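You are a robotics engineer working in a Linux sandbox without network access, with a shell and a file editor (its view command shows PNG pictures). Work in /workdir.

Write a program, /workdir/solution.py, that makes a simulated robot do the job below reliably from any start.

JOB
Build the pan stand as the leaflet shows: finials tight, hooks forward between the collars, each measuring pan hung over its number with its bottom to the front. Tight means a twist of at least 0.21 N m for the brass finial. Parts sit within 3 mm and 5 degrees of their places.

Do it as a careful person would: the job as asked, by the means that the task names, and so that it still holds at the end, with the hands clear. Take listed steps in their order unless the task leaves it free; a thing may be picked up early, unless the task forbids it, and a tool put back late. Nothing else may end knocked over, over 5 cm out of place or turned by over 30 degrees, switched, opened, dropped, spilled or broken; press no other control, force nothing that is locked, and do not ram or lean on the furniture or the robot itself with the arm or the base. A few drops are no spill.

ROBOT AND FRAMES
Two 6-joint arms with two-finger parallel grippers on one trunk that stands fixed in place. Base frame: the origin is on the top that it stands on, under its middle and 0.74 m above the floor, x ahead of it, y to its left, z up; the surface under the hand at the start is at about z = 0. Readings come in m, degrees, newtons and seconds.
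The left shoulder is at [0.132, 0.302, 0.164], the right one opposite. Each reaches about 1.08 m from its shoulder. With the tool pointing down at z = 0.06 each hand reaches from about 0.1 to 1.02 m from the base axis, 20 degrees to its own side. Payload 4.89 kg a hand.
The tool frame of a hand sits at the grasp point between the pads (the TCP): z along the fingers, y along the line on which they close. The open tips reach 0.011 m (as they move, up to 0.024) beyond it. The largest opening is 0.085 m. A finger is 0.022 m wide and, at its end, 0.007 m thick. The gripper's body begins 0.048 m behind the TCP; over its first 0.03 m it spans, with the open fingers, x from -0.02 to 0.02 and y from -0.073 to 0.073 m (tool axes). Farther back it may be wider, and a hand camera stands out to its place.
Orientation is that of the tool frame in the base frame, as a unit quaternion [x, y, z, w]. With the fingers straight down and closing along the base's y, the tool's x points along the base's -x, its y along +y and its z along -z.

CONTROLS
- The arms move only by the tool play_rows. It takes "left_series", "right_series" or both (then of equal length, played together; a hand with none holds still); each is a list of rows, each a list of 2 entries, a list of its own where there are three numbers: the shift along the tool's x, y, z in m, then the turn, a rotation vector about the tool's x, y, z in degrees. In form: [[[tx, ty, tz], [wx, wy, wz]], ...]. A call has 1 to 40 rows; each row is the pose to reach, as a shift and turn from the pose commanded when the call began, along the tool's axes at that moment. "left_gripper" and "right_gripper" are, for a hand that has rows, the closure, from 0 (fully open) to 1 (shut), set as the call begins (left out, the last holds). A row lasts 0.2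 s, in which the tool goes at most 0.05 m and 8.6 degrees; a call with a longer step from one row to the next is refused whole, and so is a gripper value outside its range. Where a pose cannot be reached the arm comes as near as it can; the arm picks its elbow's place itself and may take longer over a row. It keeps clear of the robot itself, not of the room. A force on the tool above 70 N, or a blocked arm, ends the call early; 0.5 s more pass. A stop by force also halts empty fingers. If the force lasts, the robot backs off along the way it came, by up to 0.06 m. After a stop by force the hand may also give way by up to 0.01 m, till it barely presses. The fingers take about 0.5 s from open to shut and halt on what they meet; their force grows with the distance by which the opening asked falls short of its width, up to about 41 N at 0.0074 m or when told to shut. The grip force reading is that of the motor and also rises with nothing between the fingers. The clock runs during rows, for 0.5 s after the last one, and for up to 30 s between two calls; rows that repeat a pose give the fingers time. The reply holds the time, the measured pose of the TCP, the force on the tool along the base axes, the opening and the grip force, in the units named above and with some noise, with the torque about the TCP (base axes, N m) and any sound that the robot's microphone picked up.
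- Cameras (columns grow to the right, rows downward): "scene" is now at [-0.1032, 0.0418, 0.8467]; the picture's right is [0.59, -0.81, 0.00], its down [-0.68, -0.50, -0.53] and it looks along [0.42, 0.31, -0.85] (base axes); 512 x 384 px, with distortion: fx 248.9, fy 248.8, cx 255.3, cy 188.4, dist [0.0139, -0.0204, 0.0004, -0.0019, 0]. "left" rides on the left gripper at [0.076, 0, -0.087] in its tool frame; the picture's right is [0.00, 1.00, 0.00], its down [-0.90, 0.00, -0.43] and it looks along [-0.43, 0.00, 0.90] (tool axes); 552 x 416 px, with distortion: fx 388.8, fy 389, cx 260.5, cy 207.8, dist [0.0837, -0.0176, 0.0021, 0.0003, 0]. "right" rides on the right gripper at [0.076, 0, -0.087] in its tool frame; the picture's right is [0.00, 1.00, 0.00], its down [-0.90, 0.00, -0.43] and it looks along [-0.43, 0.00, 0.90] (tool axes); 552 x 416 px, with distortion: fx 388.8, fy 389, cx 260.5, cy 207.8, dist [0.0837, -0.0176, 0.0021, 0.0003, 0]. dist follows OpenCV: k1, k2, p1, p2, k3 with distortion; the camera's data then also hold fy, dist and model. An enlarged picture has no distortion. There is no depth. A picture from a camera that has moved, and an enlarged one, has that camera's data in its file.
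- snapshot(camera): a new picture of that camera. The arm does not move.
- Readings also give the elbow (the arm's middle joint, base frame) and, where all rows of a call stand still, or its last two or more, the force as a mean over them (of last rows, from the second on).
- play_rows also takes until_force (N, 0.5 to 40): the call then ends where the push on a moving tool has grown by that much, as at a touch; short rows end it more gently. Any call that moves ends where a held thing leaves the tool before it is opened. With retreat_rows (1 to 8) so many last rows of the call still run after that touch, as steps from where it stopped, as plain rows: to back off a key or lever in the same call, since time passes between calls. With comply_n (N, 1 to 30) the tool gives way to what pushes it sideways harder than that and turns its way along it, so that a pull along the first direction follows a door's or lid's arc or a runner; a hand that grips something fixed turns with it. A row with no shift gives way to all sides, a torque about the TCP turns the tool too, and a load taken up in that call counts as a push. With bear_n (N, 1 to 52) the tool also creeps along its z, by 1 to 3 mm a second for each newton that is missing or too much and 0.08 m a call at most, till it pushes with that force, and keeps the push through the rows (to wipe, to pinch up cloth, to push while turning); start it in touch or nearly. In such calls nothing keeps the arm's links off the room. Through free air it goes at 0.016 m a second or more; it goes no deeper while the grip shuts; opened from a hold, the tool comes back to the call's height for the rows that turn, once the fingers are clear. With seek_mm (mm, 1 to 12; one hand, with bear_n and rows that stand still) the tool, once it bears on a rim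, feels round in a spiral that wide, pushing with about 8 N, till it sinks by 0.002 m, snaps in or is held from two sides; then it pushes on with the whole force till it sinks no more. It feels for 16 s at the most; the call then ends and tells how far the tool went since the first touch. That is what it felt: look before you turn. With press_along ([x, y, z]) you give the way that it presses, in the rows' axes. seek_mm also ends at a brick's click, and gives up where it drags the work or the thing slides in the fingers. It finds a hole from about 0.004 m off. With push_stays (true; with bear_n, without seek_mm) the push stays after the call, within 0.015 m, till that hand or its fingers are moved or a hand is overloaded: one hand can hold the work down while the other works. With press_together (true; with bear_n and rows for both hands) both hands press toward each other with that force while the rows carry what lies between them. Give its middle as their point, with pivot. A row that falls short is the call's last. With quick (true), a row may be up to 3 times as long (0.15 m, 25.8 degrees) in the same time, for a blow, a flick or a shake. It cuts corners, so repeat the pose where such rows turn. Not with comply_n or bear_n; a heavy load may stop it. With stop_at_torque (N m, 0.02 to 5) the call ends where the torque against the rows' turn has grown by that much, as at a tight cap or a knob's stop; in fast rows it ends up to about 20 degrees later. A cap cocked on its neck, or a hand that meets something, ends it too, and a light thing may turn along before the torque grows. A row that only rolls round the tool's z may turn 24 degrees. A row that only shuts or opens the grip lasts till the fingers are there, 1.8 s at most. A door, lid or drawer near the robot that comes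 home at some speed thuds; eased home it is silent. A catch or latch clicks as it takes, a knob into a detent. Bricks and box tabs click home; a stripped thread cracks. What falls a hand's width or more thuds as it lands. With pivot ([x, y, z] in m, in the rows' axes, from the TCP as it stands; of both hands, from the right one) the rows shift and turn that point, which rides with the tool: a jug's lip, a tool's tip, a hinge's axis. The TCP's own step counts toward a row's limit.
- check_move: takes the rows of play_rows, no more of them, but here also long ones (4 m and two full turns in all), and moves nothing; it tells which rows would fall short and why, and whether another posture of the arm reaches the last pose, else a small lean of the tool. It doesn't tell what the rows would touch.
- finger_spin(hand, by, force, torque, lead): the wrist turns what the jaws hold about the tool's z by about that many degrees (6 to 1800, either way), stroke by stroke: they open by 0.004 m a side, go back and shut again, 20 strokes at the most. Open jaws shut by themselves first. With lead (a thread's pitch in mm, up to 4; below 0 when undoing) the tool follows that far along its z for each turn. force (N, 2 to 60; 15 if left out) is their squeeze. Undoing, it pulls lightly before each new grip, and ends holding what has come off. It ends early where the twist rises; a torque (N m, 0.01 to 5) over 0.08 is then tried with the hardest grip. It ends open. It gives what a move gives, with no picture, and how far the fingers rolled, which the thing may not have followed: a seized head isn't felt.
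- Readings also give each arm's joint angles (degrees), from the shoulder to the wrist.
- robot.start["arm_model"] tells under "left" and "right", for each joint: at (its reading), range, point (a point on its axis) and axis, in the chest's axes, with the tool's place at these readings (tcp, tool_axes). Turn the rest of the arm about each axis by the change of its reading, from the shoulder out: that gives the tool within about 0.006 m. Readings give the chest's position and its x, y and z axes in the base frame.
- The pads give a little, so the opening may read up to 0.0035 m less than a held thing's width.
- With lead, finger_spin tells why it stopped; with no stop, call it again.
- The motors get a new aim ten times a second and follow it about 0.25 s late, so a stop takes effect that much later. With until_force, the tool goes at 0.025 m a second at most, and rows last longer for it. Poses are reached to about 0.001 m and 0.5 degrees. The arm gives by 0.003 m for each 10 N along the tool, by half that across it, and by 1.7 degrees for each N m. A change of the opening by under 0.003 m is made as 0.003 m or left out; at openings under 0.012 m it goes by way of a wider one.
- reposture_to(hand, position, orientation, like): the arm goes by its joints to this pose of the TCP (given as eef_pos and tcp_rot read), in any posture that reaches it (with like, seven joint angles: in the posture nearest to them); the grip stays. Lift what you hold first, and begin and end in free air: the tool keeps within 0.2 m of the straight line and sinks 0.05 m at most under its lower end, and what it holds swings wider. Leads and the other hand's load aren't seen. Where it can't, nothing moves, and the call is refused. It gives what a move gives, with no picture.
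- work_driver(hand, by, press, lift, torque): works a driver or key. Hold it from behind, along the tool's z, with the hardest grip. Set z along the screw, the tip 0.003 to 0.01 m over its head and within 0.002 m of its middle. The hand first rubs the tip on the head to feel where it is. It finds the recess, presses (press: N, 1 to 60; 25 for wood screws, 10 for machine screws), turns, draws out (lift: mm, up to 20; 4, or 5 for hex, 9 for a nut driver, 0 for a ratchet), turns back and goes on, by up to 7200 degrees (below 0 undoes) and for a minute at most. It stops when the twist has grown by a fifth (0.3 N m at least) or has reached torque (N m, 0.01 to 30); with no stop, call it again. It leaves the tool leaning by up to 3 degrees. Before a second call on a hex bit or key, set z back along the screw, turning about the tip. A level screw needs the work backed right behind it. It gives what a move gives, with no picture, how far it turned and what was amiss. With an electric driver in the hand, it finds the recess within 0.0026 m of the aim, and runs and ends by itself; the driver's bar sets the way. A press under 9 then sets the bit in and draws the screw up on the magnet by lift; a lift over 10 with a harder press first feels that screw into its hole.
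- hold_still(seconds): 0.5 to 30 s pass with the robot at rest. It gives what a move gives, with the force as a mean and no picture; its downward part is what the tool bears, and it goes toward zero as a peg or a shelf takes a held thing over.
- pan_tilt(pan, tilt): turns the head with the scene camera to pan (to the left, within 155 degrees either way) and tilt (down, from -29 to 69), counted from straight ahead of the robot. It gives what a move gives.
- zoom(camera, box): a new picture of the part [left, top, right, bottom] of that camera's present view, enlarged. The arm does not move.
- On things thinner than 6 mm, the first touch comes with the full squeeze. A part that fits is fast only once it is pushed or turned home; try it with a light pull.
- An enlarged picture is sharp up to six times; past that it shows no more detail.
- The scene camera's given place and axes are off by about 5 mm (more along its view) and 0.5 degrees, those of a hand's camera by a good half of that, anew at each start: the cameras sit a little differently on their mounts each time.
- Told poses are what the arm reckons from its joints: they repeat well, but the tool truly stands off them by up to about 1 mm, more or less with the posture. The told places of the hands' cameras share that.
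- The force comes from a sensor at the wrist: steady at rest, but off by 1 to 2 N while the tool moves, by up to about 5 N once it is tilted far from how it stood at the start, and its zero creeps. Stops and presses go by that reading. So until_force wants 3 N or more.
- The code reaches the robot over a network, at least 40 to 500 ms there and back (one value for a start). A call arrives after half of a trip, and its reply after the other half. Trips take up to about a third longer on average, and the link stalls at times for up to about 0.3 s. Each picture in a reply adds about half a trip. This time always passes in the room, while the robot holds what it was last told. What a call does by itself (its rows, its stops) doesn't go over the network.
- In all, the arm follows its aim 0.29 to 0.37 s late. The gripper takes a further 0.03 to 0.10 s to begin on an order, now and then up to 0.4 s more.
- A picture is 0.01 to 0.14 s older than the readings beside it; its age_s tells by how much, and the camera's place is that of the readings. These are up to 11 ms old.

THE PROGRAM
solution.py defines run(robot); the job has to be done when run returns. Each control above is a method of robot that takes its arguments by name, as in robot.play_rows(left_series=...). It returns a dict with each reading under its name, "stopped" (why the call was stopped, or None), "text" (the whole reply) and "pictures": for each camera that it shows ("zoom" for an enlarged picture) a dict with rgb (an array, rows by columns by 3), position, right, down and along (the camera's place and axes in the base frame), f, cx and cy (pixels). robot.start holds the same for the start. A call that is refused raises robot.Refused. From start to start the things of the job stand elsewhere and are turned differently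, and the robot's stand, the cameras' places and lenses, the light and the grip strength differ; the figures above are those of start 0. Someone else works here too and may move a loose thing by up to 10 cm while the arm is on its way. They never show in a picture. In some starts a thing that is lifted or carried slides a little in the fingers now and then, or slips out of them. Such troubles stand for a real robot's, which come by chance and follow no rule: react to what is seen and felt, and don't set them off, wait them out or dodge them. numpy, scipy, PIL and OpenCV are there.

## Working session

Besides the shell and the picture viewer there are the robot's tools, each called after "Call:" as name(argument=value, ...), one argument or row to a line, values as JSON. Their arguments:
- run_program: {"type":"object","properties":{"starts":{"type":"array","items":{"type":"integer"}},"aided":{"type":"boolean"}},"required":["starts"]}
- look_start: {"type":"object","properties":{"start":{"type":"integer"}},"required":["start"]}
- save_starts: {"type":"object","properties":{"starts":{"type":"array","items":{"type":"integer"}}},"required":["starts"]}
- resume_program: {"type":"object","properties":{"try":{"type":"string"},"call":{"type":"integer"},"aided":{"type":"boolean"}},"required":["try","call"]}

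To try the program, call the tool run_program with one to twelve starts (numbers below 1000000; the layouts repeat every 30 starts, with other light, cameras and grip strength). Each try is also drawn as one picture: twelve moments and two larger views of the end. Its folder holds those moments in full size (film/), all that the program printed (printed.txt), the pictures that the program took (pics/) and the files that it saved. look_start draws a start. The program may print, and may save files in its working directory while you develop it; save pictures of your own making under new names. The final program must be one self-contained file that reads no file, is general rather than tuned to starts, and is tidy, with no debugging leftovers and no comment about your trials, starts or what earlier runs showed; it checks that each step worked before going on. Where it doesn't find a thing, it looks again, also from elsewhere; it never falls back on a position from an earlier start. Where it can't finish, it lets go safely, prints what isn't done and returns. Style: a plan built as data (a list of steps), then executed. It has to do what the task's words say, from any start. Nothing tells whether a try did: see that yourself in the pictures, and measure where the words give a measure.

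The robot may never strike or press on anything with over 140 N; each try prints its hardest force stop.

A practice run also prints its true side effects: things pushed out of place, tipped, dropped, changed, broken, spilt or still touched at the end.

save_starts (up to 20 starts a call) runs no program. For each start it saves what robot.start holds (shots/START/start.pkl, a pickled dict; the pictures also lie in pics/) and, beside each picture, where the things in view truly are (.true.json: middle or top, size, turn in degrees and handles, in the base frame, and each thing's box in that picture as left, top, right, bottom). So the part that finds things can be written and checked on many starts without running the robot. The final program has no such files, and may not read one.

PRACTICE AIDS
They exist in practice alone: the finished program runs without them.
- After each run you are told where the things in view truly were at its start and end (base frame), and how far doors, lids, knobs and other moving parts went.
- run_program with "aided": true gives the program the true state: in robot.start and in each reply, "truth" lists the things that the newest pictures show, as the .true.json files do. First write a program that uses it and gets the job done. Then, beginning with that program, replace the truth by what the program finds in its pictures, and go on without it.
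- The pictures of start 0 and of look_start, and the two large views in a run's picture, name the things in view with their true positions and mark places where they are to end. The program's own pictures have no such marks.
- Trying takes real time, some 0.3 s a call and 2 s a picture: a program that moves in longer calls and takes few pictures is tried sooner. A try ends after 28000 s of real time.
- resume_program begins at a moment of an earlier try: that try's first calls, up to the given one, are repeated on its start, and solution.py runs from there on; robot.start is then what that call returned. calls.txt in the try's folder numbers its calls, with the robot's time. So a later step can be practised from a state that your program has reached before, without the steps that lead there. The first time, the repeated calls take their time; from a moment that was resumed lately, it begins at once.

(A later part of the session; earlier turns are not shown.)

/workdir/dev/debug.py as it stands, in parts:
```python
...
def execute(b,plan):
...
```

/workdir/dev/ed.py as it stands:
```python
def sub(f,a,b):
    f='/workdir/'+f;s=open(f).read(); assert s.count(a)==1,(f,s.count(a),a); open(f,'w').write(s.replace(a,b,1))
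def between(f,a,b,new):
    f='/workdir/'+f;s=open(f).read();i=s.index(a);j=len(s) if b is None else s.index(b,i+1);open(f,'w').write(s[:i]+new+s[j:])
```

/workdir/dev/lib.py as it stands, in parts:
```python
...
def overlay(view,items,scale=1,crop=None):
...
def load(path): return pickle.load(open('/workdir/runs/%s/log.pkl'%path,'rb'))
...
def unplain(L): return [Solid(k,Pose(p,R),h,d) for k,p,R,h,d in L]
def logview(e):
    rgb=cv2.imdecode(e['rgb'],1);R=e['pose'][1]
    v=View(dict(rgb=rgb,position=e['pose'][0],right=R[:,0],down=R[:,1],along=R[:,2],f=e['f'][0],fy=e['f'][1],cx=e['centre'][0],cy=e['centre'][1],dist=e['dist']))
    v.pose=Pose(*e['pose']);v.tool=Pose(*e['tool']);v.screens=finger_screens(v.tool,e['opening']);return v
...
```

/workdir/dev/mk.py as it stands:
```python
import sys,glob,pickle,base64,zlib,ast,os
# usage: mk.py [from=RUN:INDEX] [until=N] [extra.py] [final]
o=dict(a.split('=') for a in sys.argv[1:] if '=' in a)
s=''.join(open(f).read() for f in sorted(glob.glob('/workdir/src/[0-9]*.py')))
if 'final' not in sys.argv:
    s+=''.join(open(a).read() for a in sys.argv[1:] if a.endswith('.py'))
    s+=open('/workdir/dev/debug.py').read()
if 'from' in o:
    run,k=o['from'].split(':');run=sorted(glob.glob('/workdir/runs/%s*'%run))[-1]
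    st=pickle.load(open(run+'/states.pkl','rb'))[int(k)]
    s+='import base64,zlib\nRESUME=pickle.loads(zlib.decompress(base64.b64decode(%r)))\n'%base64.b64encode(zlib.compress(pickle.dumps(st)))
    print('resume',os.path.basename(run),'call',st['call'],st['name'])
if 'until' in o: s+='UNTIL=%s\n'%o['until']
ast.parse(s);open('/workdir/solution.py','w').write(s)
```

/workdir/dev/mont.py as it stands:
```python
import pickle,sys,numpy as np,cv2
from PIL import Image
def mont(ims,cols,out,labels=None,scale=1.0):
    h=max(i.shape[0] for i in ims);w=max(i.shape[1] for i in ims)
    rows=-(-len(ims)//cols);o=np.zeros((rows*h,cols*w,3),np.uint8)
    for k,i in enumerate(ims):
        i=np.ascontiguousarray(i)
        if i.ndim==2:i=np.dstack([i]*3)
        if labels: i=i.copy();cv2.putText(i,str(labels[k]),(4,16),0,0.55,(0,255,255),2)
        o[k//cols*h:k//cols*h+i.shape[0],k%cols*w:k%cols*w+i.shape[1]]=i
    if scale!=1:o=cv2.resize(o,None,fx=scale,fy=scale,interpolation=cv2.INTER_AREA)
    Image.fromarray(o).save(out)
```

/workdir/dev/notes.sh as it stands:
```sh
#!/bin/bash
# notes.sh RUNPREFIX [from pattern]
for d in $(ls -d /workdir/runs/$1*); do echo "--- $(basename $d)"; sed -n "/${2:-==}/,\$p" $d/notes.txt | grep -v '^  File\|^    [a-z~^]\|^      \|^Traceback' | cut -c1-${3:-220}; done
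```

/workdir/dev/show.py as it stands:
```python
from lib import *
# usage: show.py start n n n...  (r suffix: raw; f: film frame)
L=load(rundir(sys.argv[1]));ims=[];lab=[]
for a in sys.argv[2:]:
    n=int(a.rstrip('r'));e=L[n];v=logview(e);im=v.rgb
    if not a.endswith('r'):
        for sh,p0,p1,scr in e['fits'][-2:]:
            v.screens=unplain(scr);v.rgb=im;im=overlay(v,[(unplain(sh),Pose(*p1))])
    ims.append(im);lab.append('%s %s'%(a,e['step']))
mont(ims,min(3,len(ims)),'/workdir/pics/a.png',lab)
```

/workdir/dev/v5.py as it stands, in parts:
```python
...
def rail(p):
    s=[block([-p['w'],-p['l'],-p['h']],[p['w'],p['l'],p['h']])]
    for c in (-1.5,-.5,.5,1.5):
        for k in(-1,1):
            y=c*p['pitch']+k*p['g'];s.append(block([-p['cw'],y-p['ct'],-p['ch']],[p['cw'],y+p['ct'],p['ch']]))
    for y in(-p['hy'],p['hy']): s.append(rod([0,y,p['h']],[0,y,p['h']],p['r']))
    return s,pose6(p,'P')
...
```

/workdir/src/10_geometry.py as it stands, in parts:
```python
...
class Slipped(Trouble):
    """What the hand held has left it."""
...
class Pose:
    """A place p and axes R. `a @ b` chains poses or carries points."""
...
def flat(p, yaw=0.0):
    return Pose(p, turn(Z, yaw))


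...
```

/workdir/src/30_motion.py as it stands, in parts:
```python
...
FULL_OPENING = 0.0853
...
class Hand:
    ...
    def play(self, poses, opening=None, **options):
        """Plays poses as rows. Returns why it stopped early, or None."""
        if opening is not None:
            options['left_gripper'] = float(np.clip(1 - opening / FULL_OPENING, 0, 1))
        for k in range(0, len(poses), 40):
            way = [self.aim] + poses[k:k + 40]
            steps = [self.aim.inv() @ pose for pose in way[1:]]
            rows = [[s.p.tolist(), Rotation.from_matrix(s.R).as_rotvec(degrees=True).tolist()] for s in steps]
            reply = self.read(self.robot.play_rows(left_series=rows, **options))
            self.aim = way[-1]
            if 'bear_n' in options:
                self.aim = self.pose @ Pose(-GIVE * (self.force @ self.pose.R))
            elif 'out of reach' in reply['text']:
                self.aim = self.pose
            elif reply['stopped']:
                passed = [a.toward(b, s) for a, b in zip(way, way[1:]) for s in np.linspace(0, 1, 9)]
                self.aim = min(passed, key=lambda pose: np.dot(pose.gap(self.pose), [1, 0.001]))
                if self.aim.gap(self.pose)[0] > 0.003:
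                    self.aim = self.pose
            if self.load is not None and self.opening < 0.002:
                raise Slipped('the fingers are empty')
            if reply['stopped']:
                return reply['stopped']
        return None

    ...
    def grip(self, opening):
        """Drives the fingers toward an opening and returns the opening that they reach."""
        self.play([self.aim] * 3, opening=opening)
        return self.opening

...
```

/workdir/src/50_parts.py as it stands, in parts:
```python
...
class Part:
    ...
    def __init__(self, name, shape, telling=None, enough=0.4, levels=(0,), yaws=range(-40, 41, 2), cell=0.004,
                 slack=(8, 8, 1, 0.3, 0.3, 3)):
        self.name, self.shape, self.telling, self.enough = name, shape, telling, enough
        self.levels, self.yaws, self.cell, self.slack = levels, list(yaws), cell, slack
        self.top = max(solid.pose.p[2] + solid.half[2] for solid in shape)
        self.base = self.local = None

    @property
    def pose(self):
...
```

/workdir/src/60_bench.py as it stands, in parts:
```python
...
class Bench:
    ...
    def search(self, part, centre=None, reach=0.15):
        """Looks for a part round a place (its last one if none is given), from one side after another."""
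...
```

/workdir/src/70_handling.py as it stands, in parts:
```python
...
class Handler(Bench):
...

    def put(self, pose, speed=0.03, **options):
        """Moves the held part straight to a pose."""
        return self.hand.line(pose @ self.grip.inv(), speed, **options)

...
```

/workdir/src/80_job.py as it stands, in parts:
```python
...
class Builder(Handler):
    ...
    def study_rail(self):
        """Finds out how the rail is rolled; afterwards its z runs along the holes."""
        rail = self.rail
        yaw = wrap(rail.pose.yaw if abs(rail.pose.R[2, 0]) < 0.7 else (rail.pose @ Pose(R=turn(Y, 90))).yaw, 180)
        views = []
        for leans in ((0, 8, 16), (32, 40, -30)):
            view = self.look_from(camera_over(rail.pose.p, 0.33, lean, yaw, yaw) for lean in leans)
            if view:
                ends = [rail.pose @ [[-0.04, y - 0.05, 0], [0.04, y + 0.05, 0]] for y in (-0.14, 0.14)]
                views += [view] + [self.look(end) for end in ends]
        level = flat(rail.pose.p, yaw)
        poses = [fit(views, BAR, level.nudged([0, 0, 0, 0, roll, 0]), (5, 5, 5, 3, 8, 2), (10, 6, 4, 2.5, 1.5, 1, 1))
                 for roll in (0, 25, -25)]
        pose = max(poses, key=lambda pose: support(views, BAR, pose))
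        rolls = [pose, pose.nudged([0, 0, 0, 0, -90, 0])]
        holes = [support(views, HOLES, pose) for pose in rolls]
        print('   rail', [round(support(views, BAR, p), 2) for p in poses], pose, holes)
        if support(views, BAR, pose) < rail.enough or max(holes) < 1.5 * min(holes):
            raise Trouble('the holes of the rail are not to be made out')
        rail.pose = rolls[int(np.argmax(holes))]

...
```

View /workdir/pics/a.png

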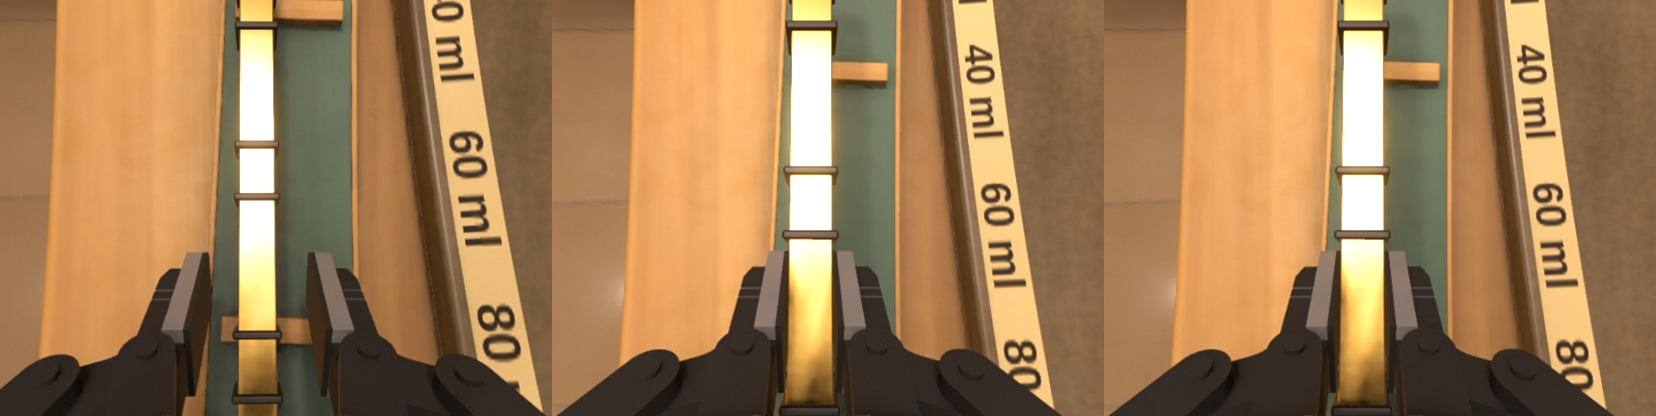

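```bash
cd /workdir; cat > solution.py <<'E'
def run(robot):
    print('\n'.join(l for l in robot.start['text'].split('\n') if not l.startswith(('right','chest','head'))))
    robot.snapshot(camera='left')
E
```

```text
(no output)
```

Call:
resume_program(
  try="017_start0",
  call=111,
)

```text
start 0: the program ran to its end; ended at 249 s after 1 calls; force stops 0; side effects: none; picture: runs/019_start0/film.png
truly, at the start (base frame, m): limestone foot middle [0.297, 0.41, 0.024], turned 93.0 degrees; square brass post middle [0.299, 0.012, 0.123], turned 91.0 degrees; square brass post middle [0.297, 0.112, 0.123], turned 91.0 degrees; collared brass rail middle [0.488, 0.47, 0.027], turned -92.0 degrees; saddle hook middle [0.414, -0.008, 0.049], turned 91.0 degrees; saddle hook middle [0.413, 0.04, 0.049], turned 91.0 degrees; saddle hook middle [0.412, 0.088, 0.049], turned 91.0 degrees; saddle hook middle [0.411, 0.136, 0.049], turned 91.0 degrees; large measuring pan middle [0.456, 0.7, 0.029], turned -90.0 degrees; brass finial middle [0.494, 0.015, 0.027], turned 91.0 degrees; brass finial middle [0.511, 0.099, 0.027], turned 2.0 degrees; rail board middle [0.474, 0.425, 0.009], turned 86.0 degrees; hook board middle [0.398, 0.063, 0.037], turned 91.0 degrees; pan board middle [0.375, 0.75, 0.006], turned 90.0 degrees
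truly, at the end (base frame, m): limestone foot middle [0.354, 0.404, 0.024], turned 91.0 degrees; square brass post middle [0.358, 0.244, 0.132], turned 91.0 degrees; collared brass rail middle [0.564, 0.467, 0.009], turned -91.0 degrees; saddle hook middle [0.414, -0.008, 0.049], turned 91.0 degrees; saddle hook middle [0.413, 0.04, 0.049], turned 91.0 degrees; saddle hook middle [0.412, 0.088, 0.049], turned 91.0 degrees; saddle hook middle [0.411, 0.136, 0.049], turned 91.0 degrees; brass finial middle [0.494, 0.015, 0.027], turned 91.0 degrees; brass finial middle [0.511, 0.099, 0.027], turned 2.0 degrees; rail board middle [0.474, 0.425, 0.009], turned 86.0 degrees; hook board middle [0.398, 0.063, 0.037], turned 91.0 degrees
clock: 248.2
left_eef_pos: [0.4605, 0.4657, 0.1638]
left_tcp_rot: [-0.67, 0.678, -0.21, -0.218]
left_wrist_force: [2.1, -0.1, -0.7]
left_torque: [-0.02, 0.26, -0.27]
left_opening: 0.0
left_grip_force: 30.9
left_joint angles: [-42.2, -1.8, 0.0, 119.7, 92.0, 65.3, 41.4]
left_elbow: [0.0551, 0.4061, 0.5892]
left joints allow a turn about the tool's z of: [210.0, -130.0]
stopped in row 7 (left hand): the held thing left the tool; the commanded pose is now the measured one
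```

```bash
cd /workdir/dev; python3 - <<'E'
from ed import *
sub('src/30_motion.py','''            if self.load is not None and self.opening < 0.002:
                raise Slipped('the fingers are empty')
''','''            if self.load is not None and (self.opening < 0.002 or 'left the tool' in reply['text']):
                raise Slipped('what was held has slipped out of the fingers')
''')
sub('src/50_parts.py',"        self.base = self.local = None\n","        self.base = self.local = None\n        self.lost = False\n")
sub('src/70_handling.py','''    def put(self''','''    def forget(self):
        """Notes that the held part has fallen somewhere under the hand."""
        part, hand = self.held, self.hand
        part.pose, part.lost = flat((hand.pose @ self.grip).p * [1, 1, 0]), True
        self.held = self.grip = hand.load = None
        hand.grip(FULL_OPENING)

    def put(self''')
sub('src/80_job.py',"        rail = self.rail\n        yaw = wrap","        rail = self.rail\n        if rail.lost:\n            self.search(rail)\n            rail.lost = False\n        yaw = wrap")
sub('src/80_job.py','''def run(robot):''','''def execute(builder, plan):
    for k, (name, step, *arguments) in enumerate(plan):
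        for _ in range(3):
            try:
                step(*arguments)
                break
            except Trouble as trouble:
                print('%s: %s' % (name, trouble))
                if isinstance(trouble, Slipped):
                    builder.forget()
        else:
            print('Not done:', ', '.join(name for name, *_ in plan[k:]))
            return


def run(robot):''')
E
python3 mk.py from=017:9 until=10
```

```text
resume 017_start0 call 87 rail
```

Call:
resume_program(
  try="017_start0",
  call=87,
)

```text
start 0: the program ran to its end; ended at 295 s after 56 calls; force stops 0; side effects: none; picture: runs/020_start0/film.png
truly, at the start (base frame, m): limestone foot middle [0.297, 0.41, 0.024], turned 93.0 degrees; square brass post middle [0.299, 0.012, 0.123], turned 91.0 degrees; square brass post middle [0.297, 0.112, 0.123], turned 91.0 degrees; collared brass rail middle [0.488, 0.47, 0.027], turned -92.0 degrees; saddle hook middle [0.414, -0.008, 0.049], turned 91.0 degrees; saddle hook middle [0.413, 0.04, 0.049], turned 91.0 degrees; saddle hook middle [0.412, 0.088, 0.049], turned 91.0 degrees; saddle hook middle [0.411, 0.136, 0.049], turned 91.0 degrees; large measuring pan middle [0.456, 0.7, 0.029], turned -90.0 degrees; brass finial middle [0.494, 0.015, 0.027], turned 91.0 degrees; brass finial middle [0.511, 0.099, 0.027], turned 2.0 degrees; rail board middle [0.474, 0.425, 0.009], turned 86.0 degrees; hook board middle [0.398, 0.063, 0.037], turned 91.0 degrees; pan board middle [0.375, 0.75, 0.006], turned 90.0 degrees
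truly, at the end (base frame, m): limestone foot middle [0.354, 0.404, 0.024], turned 91.0 degrees; square brass post middle [0.35, 0.564, 0.132], turned 91.0 degrees; square brass post middle [0.358, 0.244, 0.132], turned 91.0 degrees; collared brass rail middle [0.424, 0.467, 0.019], turned -89.0 degrees; saddle hook middle [0.414, -0.008, 0.049], turned 91.0 degrees; saddle hook middle [0.413, 0.04, 0.049], turned 91.0 degrees; saddle hook middle [0.412, 0.088, 0.049], turned 91.0 degrees; saddle hook middle [0.411, 0.136, 0.049], turned 91.0 degrees; tiny measuring pan middle [0.298, 0.7, 0.024], turned -90.0 degrees; large measuring pan middle [0.456, 0.7, 0.029], turned -90.0 degrees; brass finial middle [0.494, 0.015, 0.027], turned 91.0 degrees; brass finial middle [0.511, 0.099, 0.027], turned 2.0 degrees; rail board middle [0.474, 0.425, 0.009], turned 86.0 degrees; pan board middle [0.375, 0.75, 0.006], turned 90.0 degrees
rail | Not done: rail, finial 1
END clock 293 real 63 calls 143 pics 33
```

```bash
cd /workdir; dev/notes.sh 020; cd dev;  python3 show.py 0 16 17 18 19 20 21
```

```text
--- 020_start0
== 9 rail #87 t=0
   refit post 1 [0] 0.78  [0.1 0.  0. ] mm [ 0.18 -1.05  0.24] deg
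   refit post 1 [0, 1] 0.86  [ 0.2 -0.1  0. ] mm [-0.15 -0.07 -0.07] deg
   refit post 2 [2] 0.80  [-0. -0.  0.] mm [-0.02 -1.06  0.31] deg
   refit post 2 [2, 3] 0.86  [0.1 0.1 0. ] mm [ 0.21  0.03 -0.04] deg
   studs [-0.0041 -0.1608  0.244 ] [-0.0039  0.159   0.244 ]
   rail [0.61, 0.6, 0.6] [488.5 469.4  26.5] mm [-1.95  0.07 -0.18] deg [0.7924554293507028, 0.09269252471083284]
   refit rail [10] 0.71  [-0.1  0.4 -0.7] mm [-0.06  0.44 -0.25] deg
   refit rail [11] 0.73  [-0.   0.1  0.4] mm [ 0.   -0.37  0.21] deg
   refit rail [10, 11] 0.72  [ 0.  -0.1 -0.3] mm [-0.01  0.1  -0.19] deg
   #111 play_rows | stopped in row 7 (left hand): the held thing left the tool; the commanded pose is now the measured one
   inspect 11 [] [0. 0. 0.] mm [0. 0. 0.] deg
rail: what was held has slipped out of the fingers
== 9 rail #112 t=250
   refit post 1 [12] 0.78  [0. 0. 0.] mm [ 0.14 -1.09  0.21] deg
   refit post 1 [12, 13] 0.85  [ 0.3 -0.1  0. ] mm [ 0.04 -0.05 -0.08] deg
   refit post 2 [14] 0.84  [ 0. -0.  0.] mm [ 0.21 -1.06  0.24] deg
   refit post 2 [14, 15] 0.87  [0.3 0.1 0. ] mm [ 0.52 -0.09 -0.05] deg
   studs [-0.0041 -0.1606  0.244 ] [-0.0041  0.1593  0.244 ]
   spot rail [16] [0.49 0.45 0.44] [418.5 466.4  14.4] mm [ 0.92 -0.38 -0.19] deg
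   rail [0.43, 0.26, 0.31] [419.8 467.1  16.8] mm [ 0.76 -1.85  0.54] deg [0.24924588153605554, 0.05711384539225852]
rail: no room to take the rail
== 9 rail #128 t=272
   refit post 1 [23] 0.77  [0. 0. 0.] mm [ 0.22 -1.06  0.26] deg
   refit post 1 [23, 24] 0.85  [ 0.2 -0.1  0. ] mm [-0.22 -0.08 -0.12] deg
   refit post 2 [25] 0.85  [ 0. -0.  0.] mm [ 0.14 -1.08  0.24] deg
   refit post 2 [25, 26] 0.88  [0.3 0.  0. ] mm [ 0.66 -0.08 -0.04] deg
   studs [-0.0042 -0.1607  0.244 ] [-0.0041  0.1592  0.244 ]
   rail [0.45, 0.29, 0.4] [420.1 467.   17.9] mm [ 0.72 -1.62  0.46] deg [0.3146149053667909, 0.052755932693102255]
rail: no room to take the rail
Not done: rail, finial 1
```

View /workdir/pics/a.png

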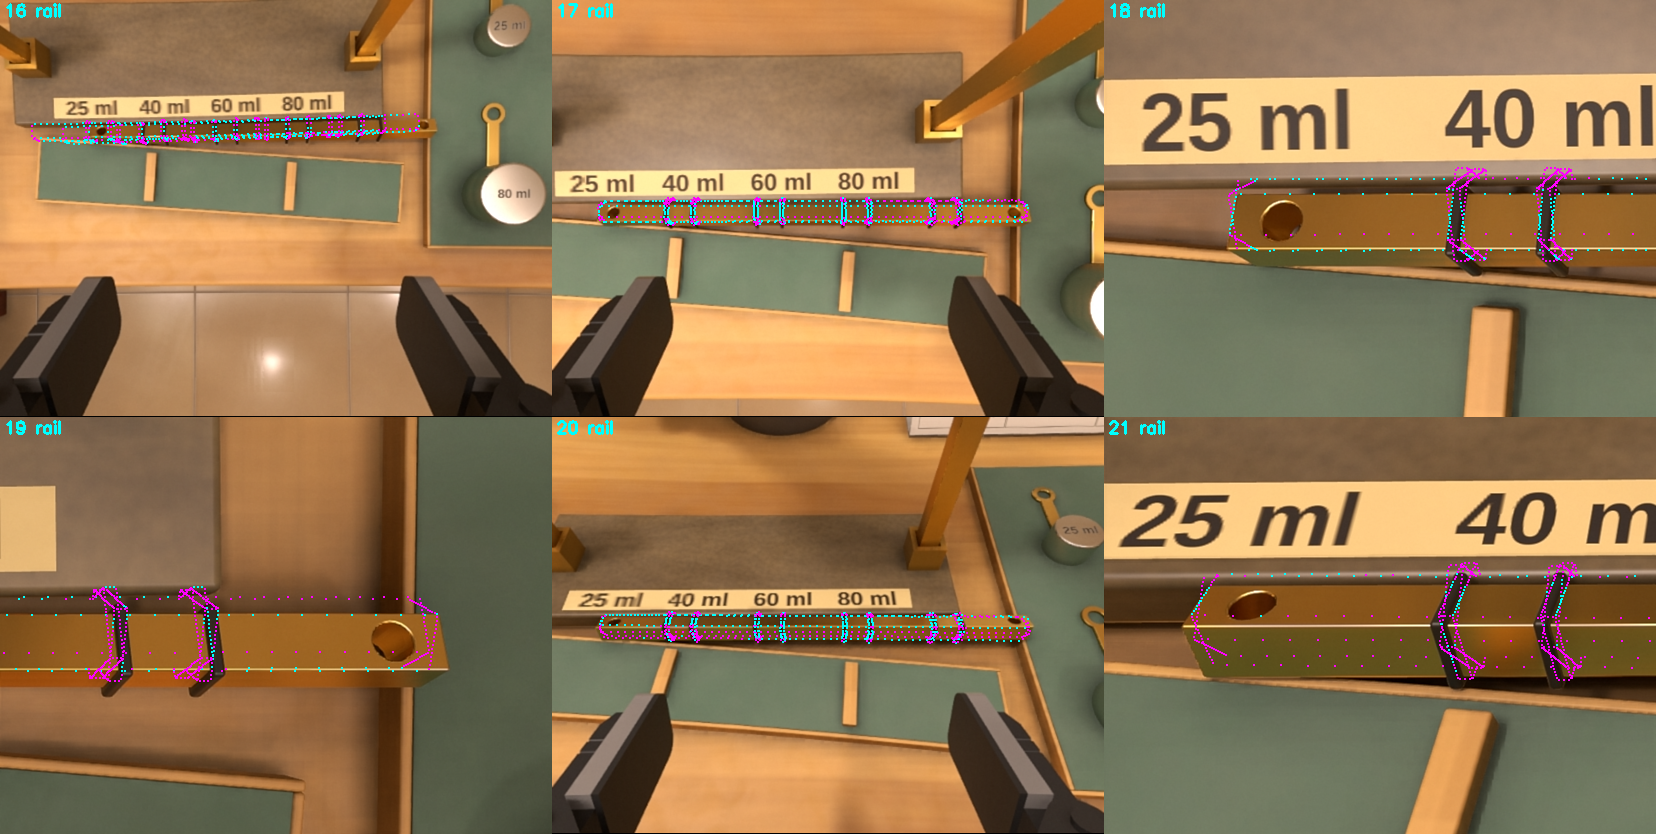

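```bash
cd /workdir; python3 dev/mk.py until=10
```

```text
(no output)
```

Call:
run_program(
  starts=[2,19,29],
)

```text
start 2: the program ran to its end; ended at 257 s after 134 calls; force stops 0; side effects: none; picture: runs/021_start2/film.png
truly, at the start (base frame, m): limestone foot middle [0.281, 0.524, 0.024], turned 97.0 degrees; square brass post middle [0.287, 0.134, 0.123], turned 90.0 degrees; square brass post middle [0.286, 0.234, 0.123], turned 90.0 degrees; collared brass rail middle [0.47, 0.52, 0.025], turned 90.0 degrees; saddle hook middle [0.401, 0.112, 0.049], turned 90.0 degrees; saddle hook middle [0.401, 0.16, 0.049], turned 90.0 degrees; saddle hook middle [0.401, 0.208, 0.049], turned 90.0 degrees; saddle hook middle [0.4, 0.256, 0.049], turned 90.0 degrees; tiny measuring pan middle [0.298, 0.8, 0.024], turned -90.0 degrees; small measuring pan middle [0.456, 0.9, 0.026], turned -90.0 degrees; medium measuring pan middle [0.298, 0.9, 0.028], turned -90.0 degrees; large measuring pan middle [0.456, 0.8, 0.029], turned -90.0 degrees; brass finial middle [0.493, 0.146, 0.027], turned 14.0 degrees; brass finial middle [0.481, 0.235, 0.027], turned 90.0 degrees; pan board middle [0.375, 0.85, 0.006], turned 90.0 degrees; hook board middle [0.386, 0.184, 0.037], turned 90.0 degrees
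truly, at the end (base frame, m): limestone foot middle [0.338, 0.524, 0.024], turned 97.0 degrees; square brass post middle [0.318, 0.682, 0.132], turned 97.0 degrees; square brass post middle [0.358, 0.365, 0.132], turned 97.0 degrees; collared brass rail middle [0.47, 0.52, 0.025], turned 90.0 degrees; tiny measuring pan middle [0.298, 0.8, 0.024], turned -90.0 degrees; small measuring pan middle [0.456, 0.9, 0.026], turned -90.0 degrees; medium measuring pan middle [0.298, 0.9, 0.028], turned -90.0 degrees; large measuring pan middle [0.456, 0.8, 0.029], turned -90.0 degrees; brass finial middle [0.493, 0.146, 0.027], turned 14.0 degrees; brass finial middle [0.481, 0.235, 0.027], turned 90.0 degrees; rail board middle [0.47, 0.52, 0.009], turned 90.0 degrees; hook board middle [0.386, 0.184, 0.037], turned 90.0 degrees
rail | Not done: rail, finial 1
END clock 256 real 175 calls 134 pics 62

start 19: the program ran to its end; ended at 193 s after 103 calls; force stops 0; side effects: ps post0 is still touched; picture: runs/021_start19/film.png
truly, at the start (base frame, m): limestone foot middle [0.289, 0.414, 0.024], turned 82.0 degrees; square brass post middle [0.285, 0.035, 0.123], turned 90.0 degrees; square brass post middle [0.285, 0.135, 0.123], turned 90.0 degrees; collared brass rail middle [0.497, 0.412, 0.025], turned 84.0 degrees; saddle hook middle [0.399, 0.013, 0.049], turned 90.0 degrees; saddle hook middle [0.399, 0.061, 0.049], turned 90.0 degrees; saddle hook middle [0.399, 0.109, 0.049], turned 90.0 degrees; saddle hook middle [0.399, 0.157, 0.049], turned 90.0 degrees; small measuring pan middle [0.457, 0.809, 0.026], turned -85.0 degrees; large measuring pan middle [0.465, 0.709, 0.029], turned -85.0 degrees; brass finial middle [0.48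, 0.035, 0.027], turned 90.0 degrees; brass finial middle [0.48, 0.135, 0.027], turned 90.0 degrees; hook board middle [0.385, 0.085, 0.037], turned 90.0 degrees; rail board middle [0.497, 0.412, 0.009], turned 84.0 degrees; pan board middle [0.38, 0.752, 0.006], turned 95.0 degrees
truly, at the end (base frame, m): limestone foot middle [0.361, 0.414, 0.024], turned 93.0 degrees; square brass post middle [0.358, 0.572, 0.17], turned 93.0 degrees; square brass post middle [0.369, 0.254, 0.132], turned 93.0 degrees; collared brass rail middle [0.497, 0.412, 0.025], turned 84.0 degrees; saddle hook middle [0.399, 0.013, 0.049], turned 90.0 degrees; saddle hook middle [0.399, 0.061, 0.049], turned 90.0 degrees; saddle hook middle [0.399, 0.109, 0.049], turned 90.0 degrees; saddle hook middle [0.399, 0.157, 0.049], turned 90.0 degrees; tiny measuring pan middle [0.308, 0.696, 0.024], turned -85.0 degrees; small measuring pan middle [0.457, 0.809, 0.026], turned -85.0 degrees; medium measuring pan middle [0.299, 0.796, 0.028], turned -85.0 degrees; large measuring pan middle [0.465, 0.709, 0.029], turned -85.0 degrees; brass finial middle [0.48, 0.035, 0.027], turned 90.0 degrees; brass finial middle [0.48, 0.135, 0.027], turned 90.0 degrees; pan board middle [0.38, 0.752, 0.006], turned 95.0 degrees; rail board middle [0.497, 0.412, 0.009], turned 84.0 degrees
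post 2 | Not done: post 2, rail, finial 1
END clock 193 real 141 calls 103 pics 37

start 29: the program ran to its end; ended at 215 s after 105 calls; force stops 0; side effects: ps post0 is still touched; picture: runs/021_start29/film.png
truly, at the start (base frame, m): limestone foot middle [0.285, 0.407, 0.024], turned 91.0 degrees; square brass post middle [0.312, 0.021, 0.123], turned 92.0 degrees; square brass post middle [0.308, 0.121, 0.123], turned 92.0 degrees; collared brass rail middle [0.447, 0.42, 0.025], turned 89.0 degrees; saddle hook middle [0.427, 0.003, 0.049], turned 92.0 degrees; saddle hook middle [0.425, 0.051, 0.049], turned 92.0 degrees; saddle hook middle [0.423, 0.099, 0.049], turned 92.0 degrees; saddle hook middle [0.422, 0.147, 0.049], turned 92.0 degrees; large measuring pan middle [0.46, 0.729, 0.029], turned -85.0 degrees; brass finial middle [0.516, 0.012, 0.027], turned -98.0 degrees; brass finial middle [0.503, 0.128, 0.027], turned 92.0 degrees; hook board middle [0.41, 0.075, 0.037], turned 92.0 degrees; rail board middle [0.447, 0.42, 0.009], turned 89.0 degrees; pan board middle [0.375, 0.772, 0.006], turned 95.0 degrees
truly, at the end (base frame, m): limestone foot middle [0.356, 0.407, 0.024], turned 93.0 degrees; square brass post middle [0.352, 0.569, 0.167], turned 94.0 degrees; square brass post middle [0.365, 0.247, 0.132], turned 93.0 degrees; collared brass rail middle [0.456, 0.42, 0.025], turned 92.0 degrees; saddle hook middle [0.427, 0.004, 0.049], turned 92.0 degrees; saddle hook middle [0.425, 0.052, 0.049], turned 92.0 degrees; saddle hook middle [0.423, 0.1, 0.049], turned 92.0 degrees; saddle hook middle [0.422, 0.147, 0.049], turned 92.0 degrees; tiny measuring pan middle [0.303, 0.716, 0.024], turned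 -85.0 degrees; small measuring pan middle [0.452, 0.829, 0.026], turned -85.0 degrees; medium measuring pan middle [0.295, 0.816, 0.028], turned -85.0 degrees; large measuring pan middle [0.46, 0.729, 0.029], turned -85.0 degrees; brass finial middle [0.516, 0.012, 0.027], turned -98.0 degrees; brass finial middle [0.503, 0.129, 0.027], turned 92.0 degrees; rail board middle [0.456, 0.42, 0.009], turned 92.0 degrees; pan board middle [0.375, 0.772, 0.006], turned 95.0 degrees
post 2 | Not done: post 2, rail, finial 1
END clock 214 real 155 calls 105 pics 38
```

```bash
cd /workdir; dev/notes.sh 021_start2 "== 9" | head -24;  dev/notes.sh 021_start19 "== 4" | grep -v "refit foot"; dev/notes.sh 021_start29 "== 4"
```

```text
--- 021_start2
== 9 rail #91 t=202
   refit post 1 [32] 0.76  [-0.  0.  0.] mm [ 0.05 -0.67 -0.52] deg
   refit post 1 [32, 33] 0.83  [-0.   0.1  0. ] mm [-0.41  0.02 -0.01] deg
   refit post 2 [34] 0.79  [-0.  0.  0.] mm [-0.04 -0.65 -0.53] deg
   refit post 2 [34, 35] 0.85  [-0.  -0.1  0. ] mm [ 0.12  0.09 -0.03] deg
   studs [-0.0026 -0.1579  0.244 ] [-0.0022  0.1621  0.244 ]
   rail [0.37, 0.26, 0.37] [470.5 517.8  25.1] mm [ 0.   -0.42  0.05] deg [0.14158036985123923, 0.10591805063371276]
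rail: the holes of the rail are not to be made out
== 9 rail #105 t=219
   refit post 1 [42] 0.77  [-0. -0.  0.] mm [ 0.29 -0.77 -0.5 ] deg
   refit post 1 [42, 43] 0.82  [-0.1 -0.1  0. ] mm [ 0.45  0.07 -0.03] deg
   refit post 2 [44] 0.77  [-0.  0.  0.] mm [ 0.01 -0.6  -0.52] deg
   refit post 2 [44, 45] 0.86  [ 0.1 -0.  -0. ] mm [ 0.16  0.06 -0.03] deg
   studs [-0.0029 -0.1581  0.244 ] [-0.002   0.1621  0.244 ]
   rail [0.39, 0.38, 0.38] [470.1 517.3  24.1] mm [ 0.07  0.93 -0.03] deg [0.10580306064879905, 0.08516054151338423]
rail: the holes of the rail are not to be made out
== 9 rail #119 t=237
   refit post 1 [52] 0.76  [-0. -0.  0.] mm [ 0.35 -0.71 -0.51] deg
   refit post 1 [52, 53] 0.82  [-0.1 -0.1  0. ] mm [ 0.27  0.06 -0.04] deg
   refit post 2 [54] 0.80  [-0.  0.  0.] mm [ 0.06 -0.62 -0.48] deg
   refit post 2 [54, 55] 0.84  [-0.  -0.1  0. ] mm [ 0.39  0.07 -0.04] deg
   studs [-0.0026 -0.158   0.244 ] [-0.0022  0.162   0.244 ]
   rail [0.4, 0.4, 0.39] [469.9 517.6  24.1] mm [ 0.09  0.52 -0.15] deg [0.10732999492327883, 0.08194873214022376]
--- 021_start19
== 4 choosing a site #24 t=68
   foot [288.9 413.8   0. ] mm [-8.22  0.    0.  ] deg site [363.9 413.8   0. ] mm [2.78 0.   0.  ] deg wall -0.2239999999999998 mount [ 3.2  0.9 -3.5] mm [-0.16  0.11  0.33] deg
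== 5 foot #24 t=68
== 6 post 1 #48 t=116
   refit post 1 [16] 0.89  [-1.3 -0.4  0. ] mm [ 0.03 -0.01  0.32] deg
   refit post 1 [17] 0.67  [-0.6 -0.5  0. ] mm [-0.11  0.25 -0.11] deg
   refit post 1 [16, 17] 0.71  [ 0. -0.  0.] mm [ 0.02 -0.08 -0.03] deg
   inspect 21 [0.73] [-1.5  1.3 -1.5] mm [0.11 0.77 0.51] deg
   short -0.003539241967779789 [-3.   1.1  9.9]
   refit post 1 [22] 0.80  [-1.1  0.3  0. ] mm [ 0.21 -0.35 -0.  ] deg
== 7 foot #67 t=146
== 8 post 2 #67 t=146
   refit post 2 [23] 0.87  [-1.  -0.5  0. ] mm [ 0.28 -0.08  0.33] deg
   refit post 2 [24] 0.70  [-1.3 -0.5  0. ] mm [-0.02  0.44 -0.1 ] deg
   refit post 2 [23, 24] 0.73  [-0.  -0.1  0. ] mm [ 0.12 -0.04 -0.03] deg
   inspect 28 [0.72] [-2.6  0.2  0.2] mm [-0.14  0.79  0.11] deg
   #84 play_rows | stopped in row 8 (left hand): touch
   short 0.0227907222207342 [-1.7  1.   1.6]
post 2: the post 2 does not go into its socket
== 8 post 2 #85 t=177
   inspect 32 [0.69] [-2.4  1.8 -1.5] mm [0.06 0.78 0.46] deg
   #93 play_rows | stopped in row 8 (left hand): touch
   short 0.02126719227984435 [-1.5  1.   0.7]
post 2: the post 2 does not go into its socket
== 8 post 2 #94 t=185
   inspect 36 [0.66] [-2.9  0.9  0. ] mm [0.08 0.81 0.22] deg
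   #102 play_rows | stopped in row 8 (left hand): touch
   short 0.0213741928708226 [-1.6  1.2  1. ]
post 2: the post 2 does not go into its socket
Not done: post 2, rail, finial 1
--- 021_start29
== 4 choosing a site #24 t=73
   foot [284.7 407.2   0. ] mm [1.22 0.   0.  ] deg site [359.7 407.2   0. ] mm [3.22 0.   0.  ] deg wall -0.22999999999999982 mount [0.5 1.8 1.5] mm [ 0.11 -0.02 -0.4 ] deg
== 5 foot #24 t=73
   refit foot [10] 0.88  [ 0.9 -0.2  0. ] mm [-0.13  0.    0.  ] deg
   refit foot [11] 0.87  [-0.1  0.1  0. ] mm [0.04 0.   0.  ] deg
   refit foot [10, 11] 0.87  [ 0.  -0.1  0. ] mm [-0.02  0.    0.  ] deg
   refit foot [12] 0.81  [-1.1  0.6 -0. ] mm [-0.02  0.   -0.  ] deg
   refit foot [13] 0.78  [ 0.8 -0.4  0. ] mm [0.32 0.   0.  ] deg
   refit foot [14] 0.75  [ 0.   0.2 -0. ] mm [-0.05  0.    0.  ] deg
   refit foot [13, 14] 0.76  [ 0.  -0.1 -0. ] mm [0.04 0.   0.  ] deg
   refit foot [15] 0.69  [-1.1  1.7 -0. ] mm [0.2 0.  0. ] deg
== 6 post 1 #48 t=126
   refit post 1 [16] 0.15 FAILED [0. 0. 0.] mm [-0.26  0.13  0.02] deg
   spot post 1 [16] [0.84 0.45 0.28] [309.2 121.1  12. ] mm [ 2.02 -0.21 -0.03] deg
   refit post 1 [17] 0.88  [-0.3 -0.4  0. ] mm [ 0.05  0.12 -0.04] deg
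   refit post 1 [18] 0.70  [-0.1  0.4  0. ] mm [0.08 0.13 0.05] deg
   refit post 1 [17, 18] 0.73  [0. 0. 0.] mm [ 0.04 -0.08  0.02] deg
   inspect 22 [0.68] [-1.8  1.7 -3.6] mm [-0.13  0.93  0.57] deg
   #66 play_rows | stopped in row 16 (left hand): touch
   short -0.0018018367318953059 [1.2 2.8 1.1]
   refit post 1 [23] 0.83  [-0.2 -0.1  0. ] mm [ 0.07 -0.3  -0.1 ] deg
== 7 foot #69 t=160
== 8 post 2 #69 t=160
   refit post 2 [24] 0.65  [-1.4  0.8  0. ] mm [-0.21  1.28  0.32] deg
   refit post 2 [25] 0.53  [-0.1  1.4 -0. ] mm [0.48 0.1  0.39] deg
   refit post 2 [24, 25] 0.59  [-0.   0.3  0. ] mm [-0.01 -0.02  0.08] deg
   inspect 29 [0.52] [-2.5 -1.4 -0.2] mm [-0.44  0.63 -0.38] deg
   #86 play_rows | stopped in row 6 (left hand): touch
   short 0.02999033615719347 [1.4 1.7 1.5]
post 2: the post 2 does not go into its socket
== 8 post 2 #87 t=195
   inspect 33 [0.56] [-1.1 -1.5 -2.4] mm [-0.09  0.49 -0.39] deg
   #95 play_rows | stopped in row 6 (left hand): touch
   short 0.02775482358926608 [1.6 1.7 1.2]
post 2: the post 2 does not go into its socket
== 8 post 2 #96 t=205
   inspect 37 [0.57] [-1.3 -1.9 -3.2] mm [-0.09  0.6  -0.59] deg
   #104 play_rows | stopped in row 7 (left hand): touch
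   short 0.024556810189276895 [1.8 2.3 1. ]
post 2: the post 2 does not go into its socket
Not done: post 2, rail, finial 1
```

```bash
cd /workdir/dev; python3 - <<'E'
from lib import *
ims=[];lab=[]
for run,ns in (('021_start19',(26,28)),('021_start29',(27,29)),('021_start2',(37,40))):
    L=load(run)
    for n in ns:
        e=L[n];v=logview(e);im=v.rgb
        if 'start2' in run[-6:]: sh,p0,p1,scr=e['fits'][0];im=overlay(v,[(unplain(sh),Pose(*p1))])
        else:
            g=Pose(*L[n+3]['grip']) if 0 else None
            sh,p0,p1,scr=e['fits'][-1];v.screens=unplain(scr);im=overlay(v,[(unplain(sh),Pose(*p1))])
            f=L[ns[1]]['fits'][0];v.rgb=im;v.screens=[];T2=Pose(*L[ns[1]]['tool'])
            im=overlay(v,[(unplain(f[0]),v.tool@T2.inv()@Pose(*f[2]))])
        ims.append(im);lab.append('%s %d'%(run,n))
mont(ims,3,'/workdir/pics/a.png',lab)
E
```

```text
(no output)
```

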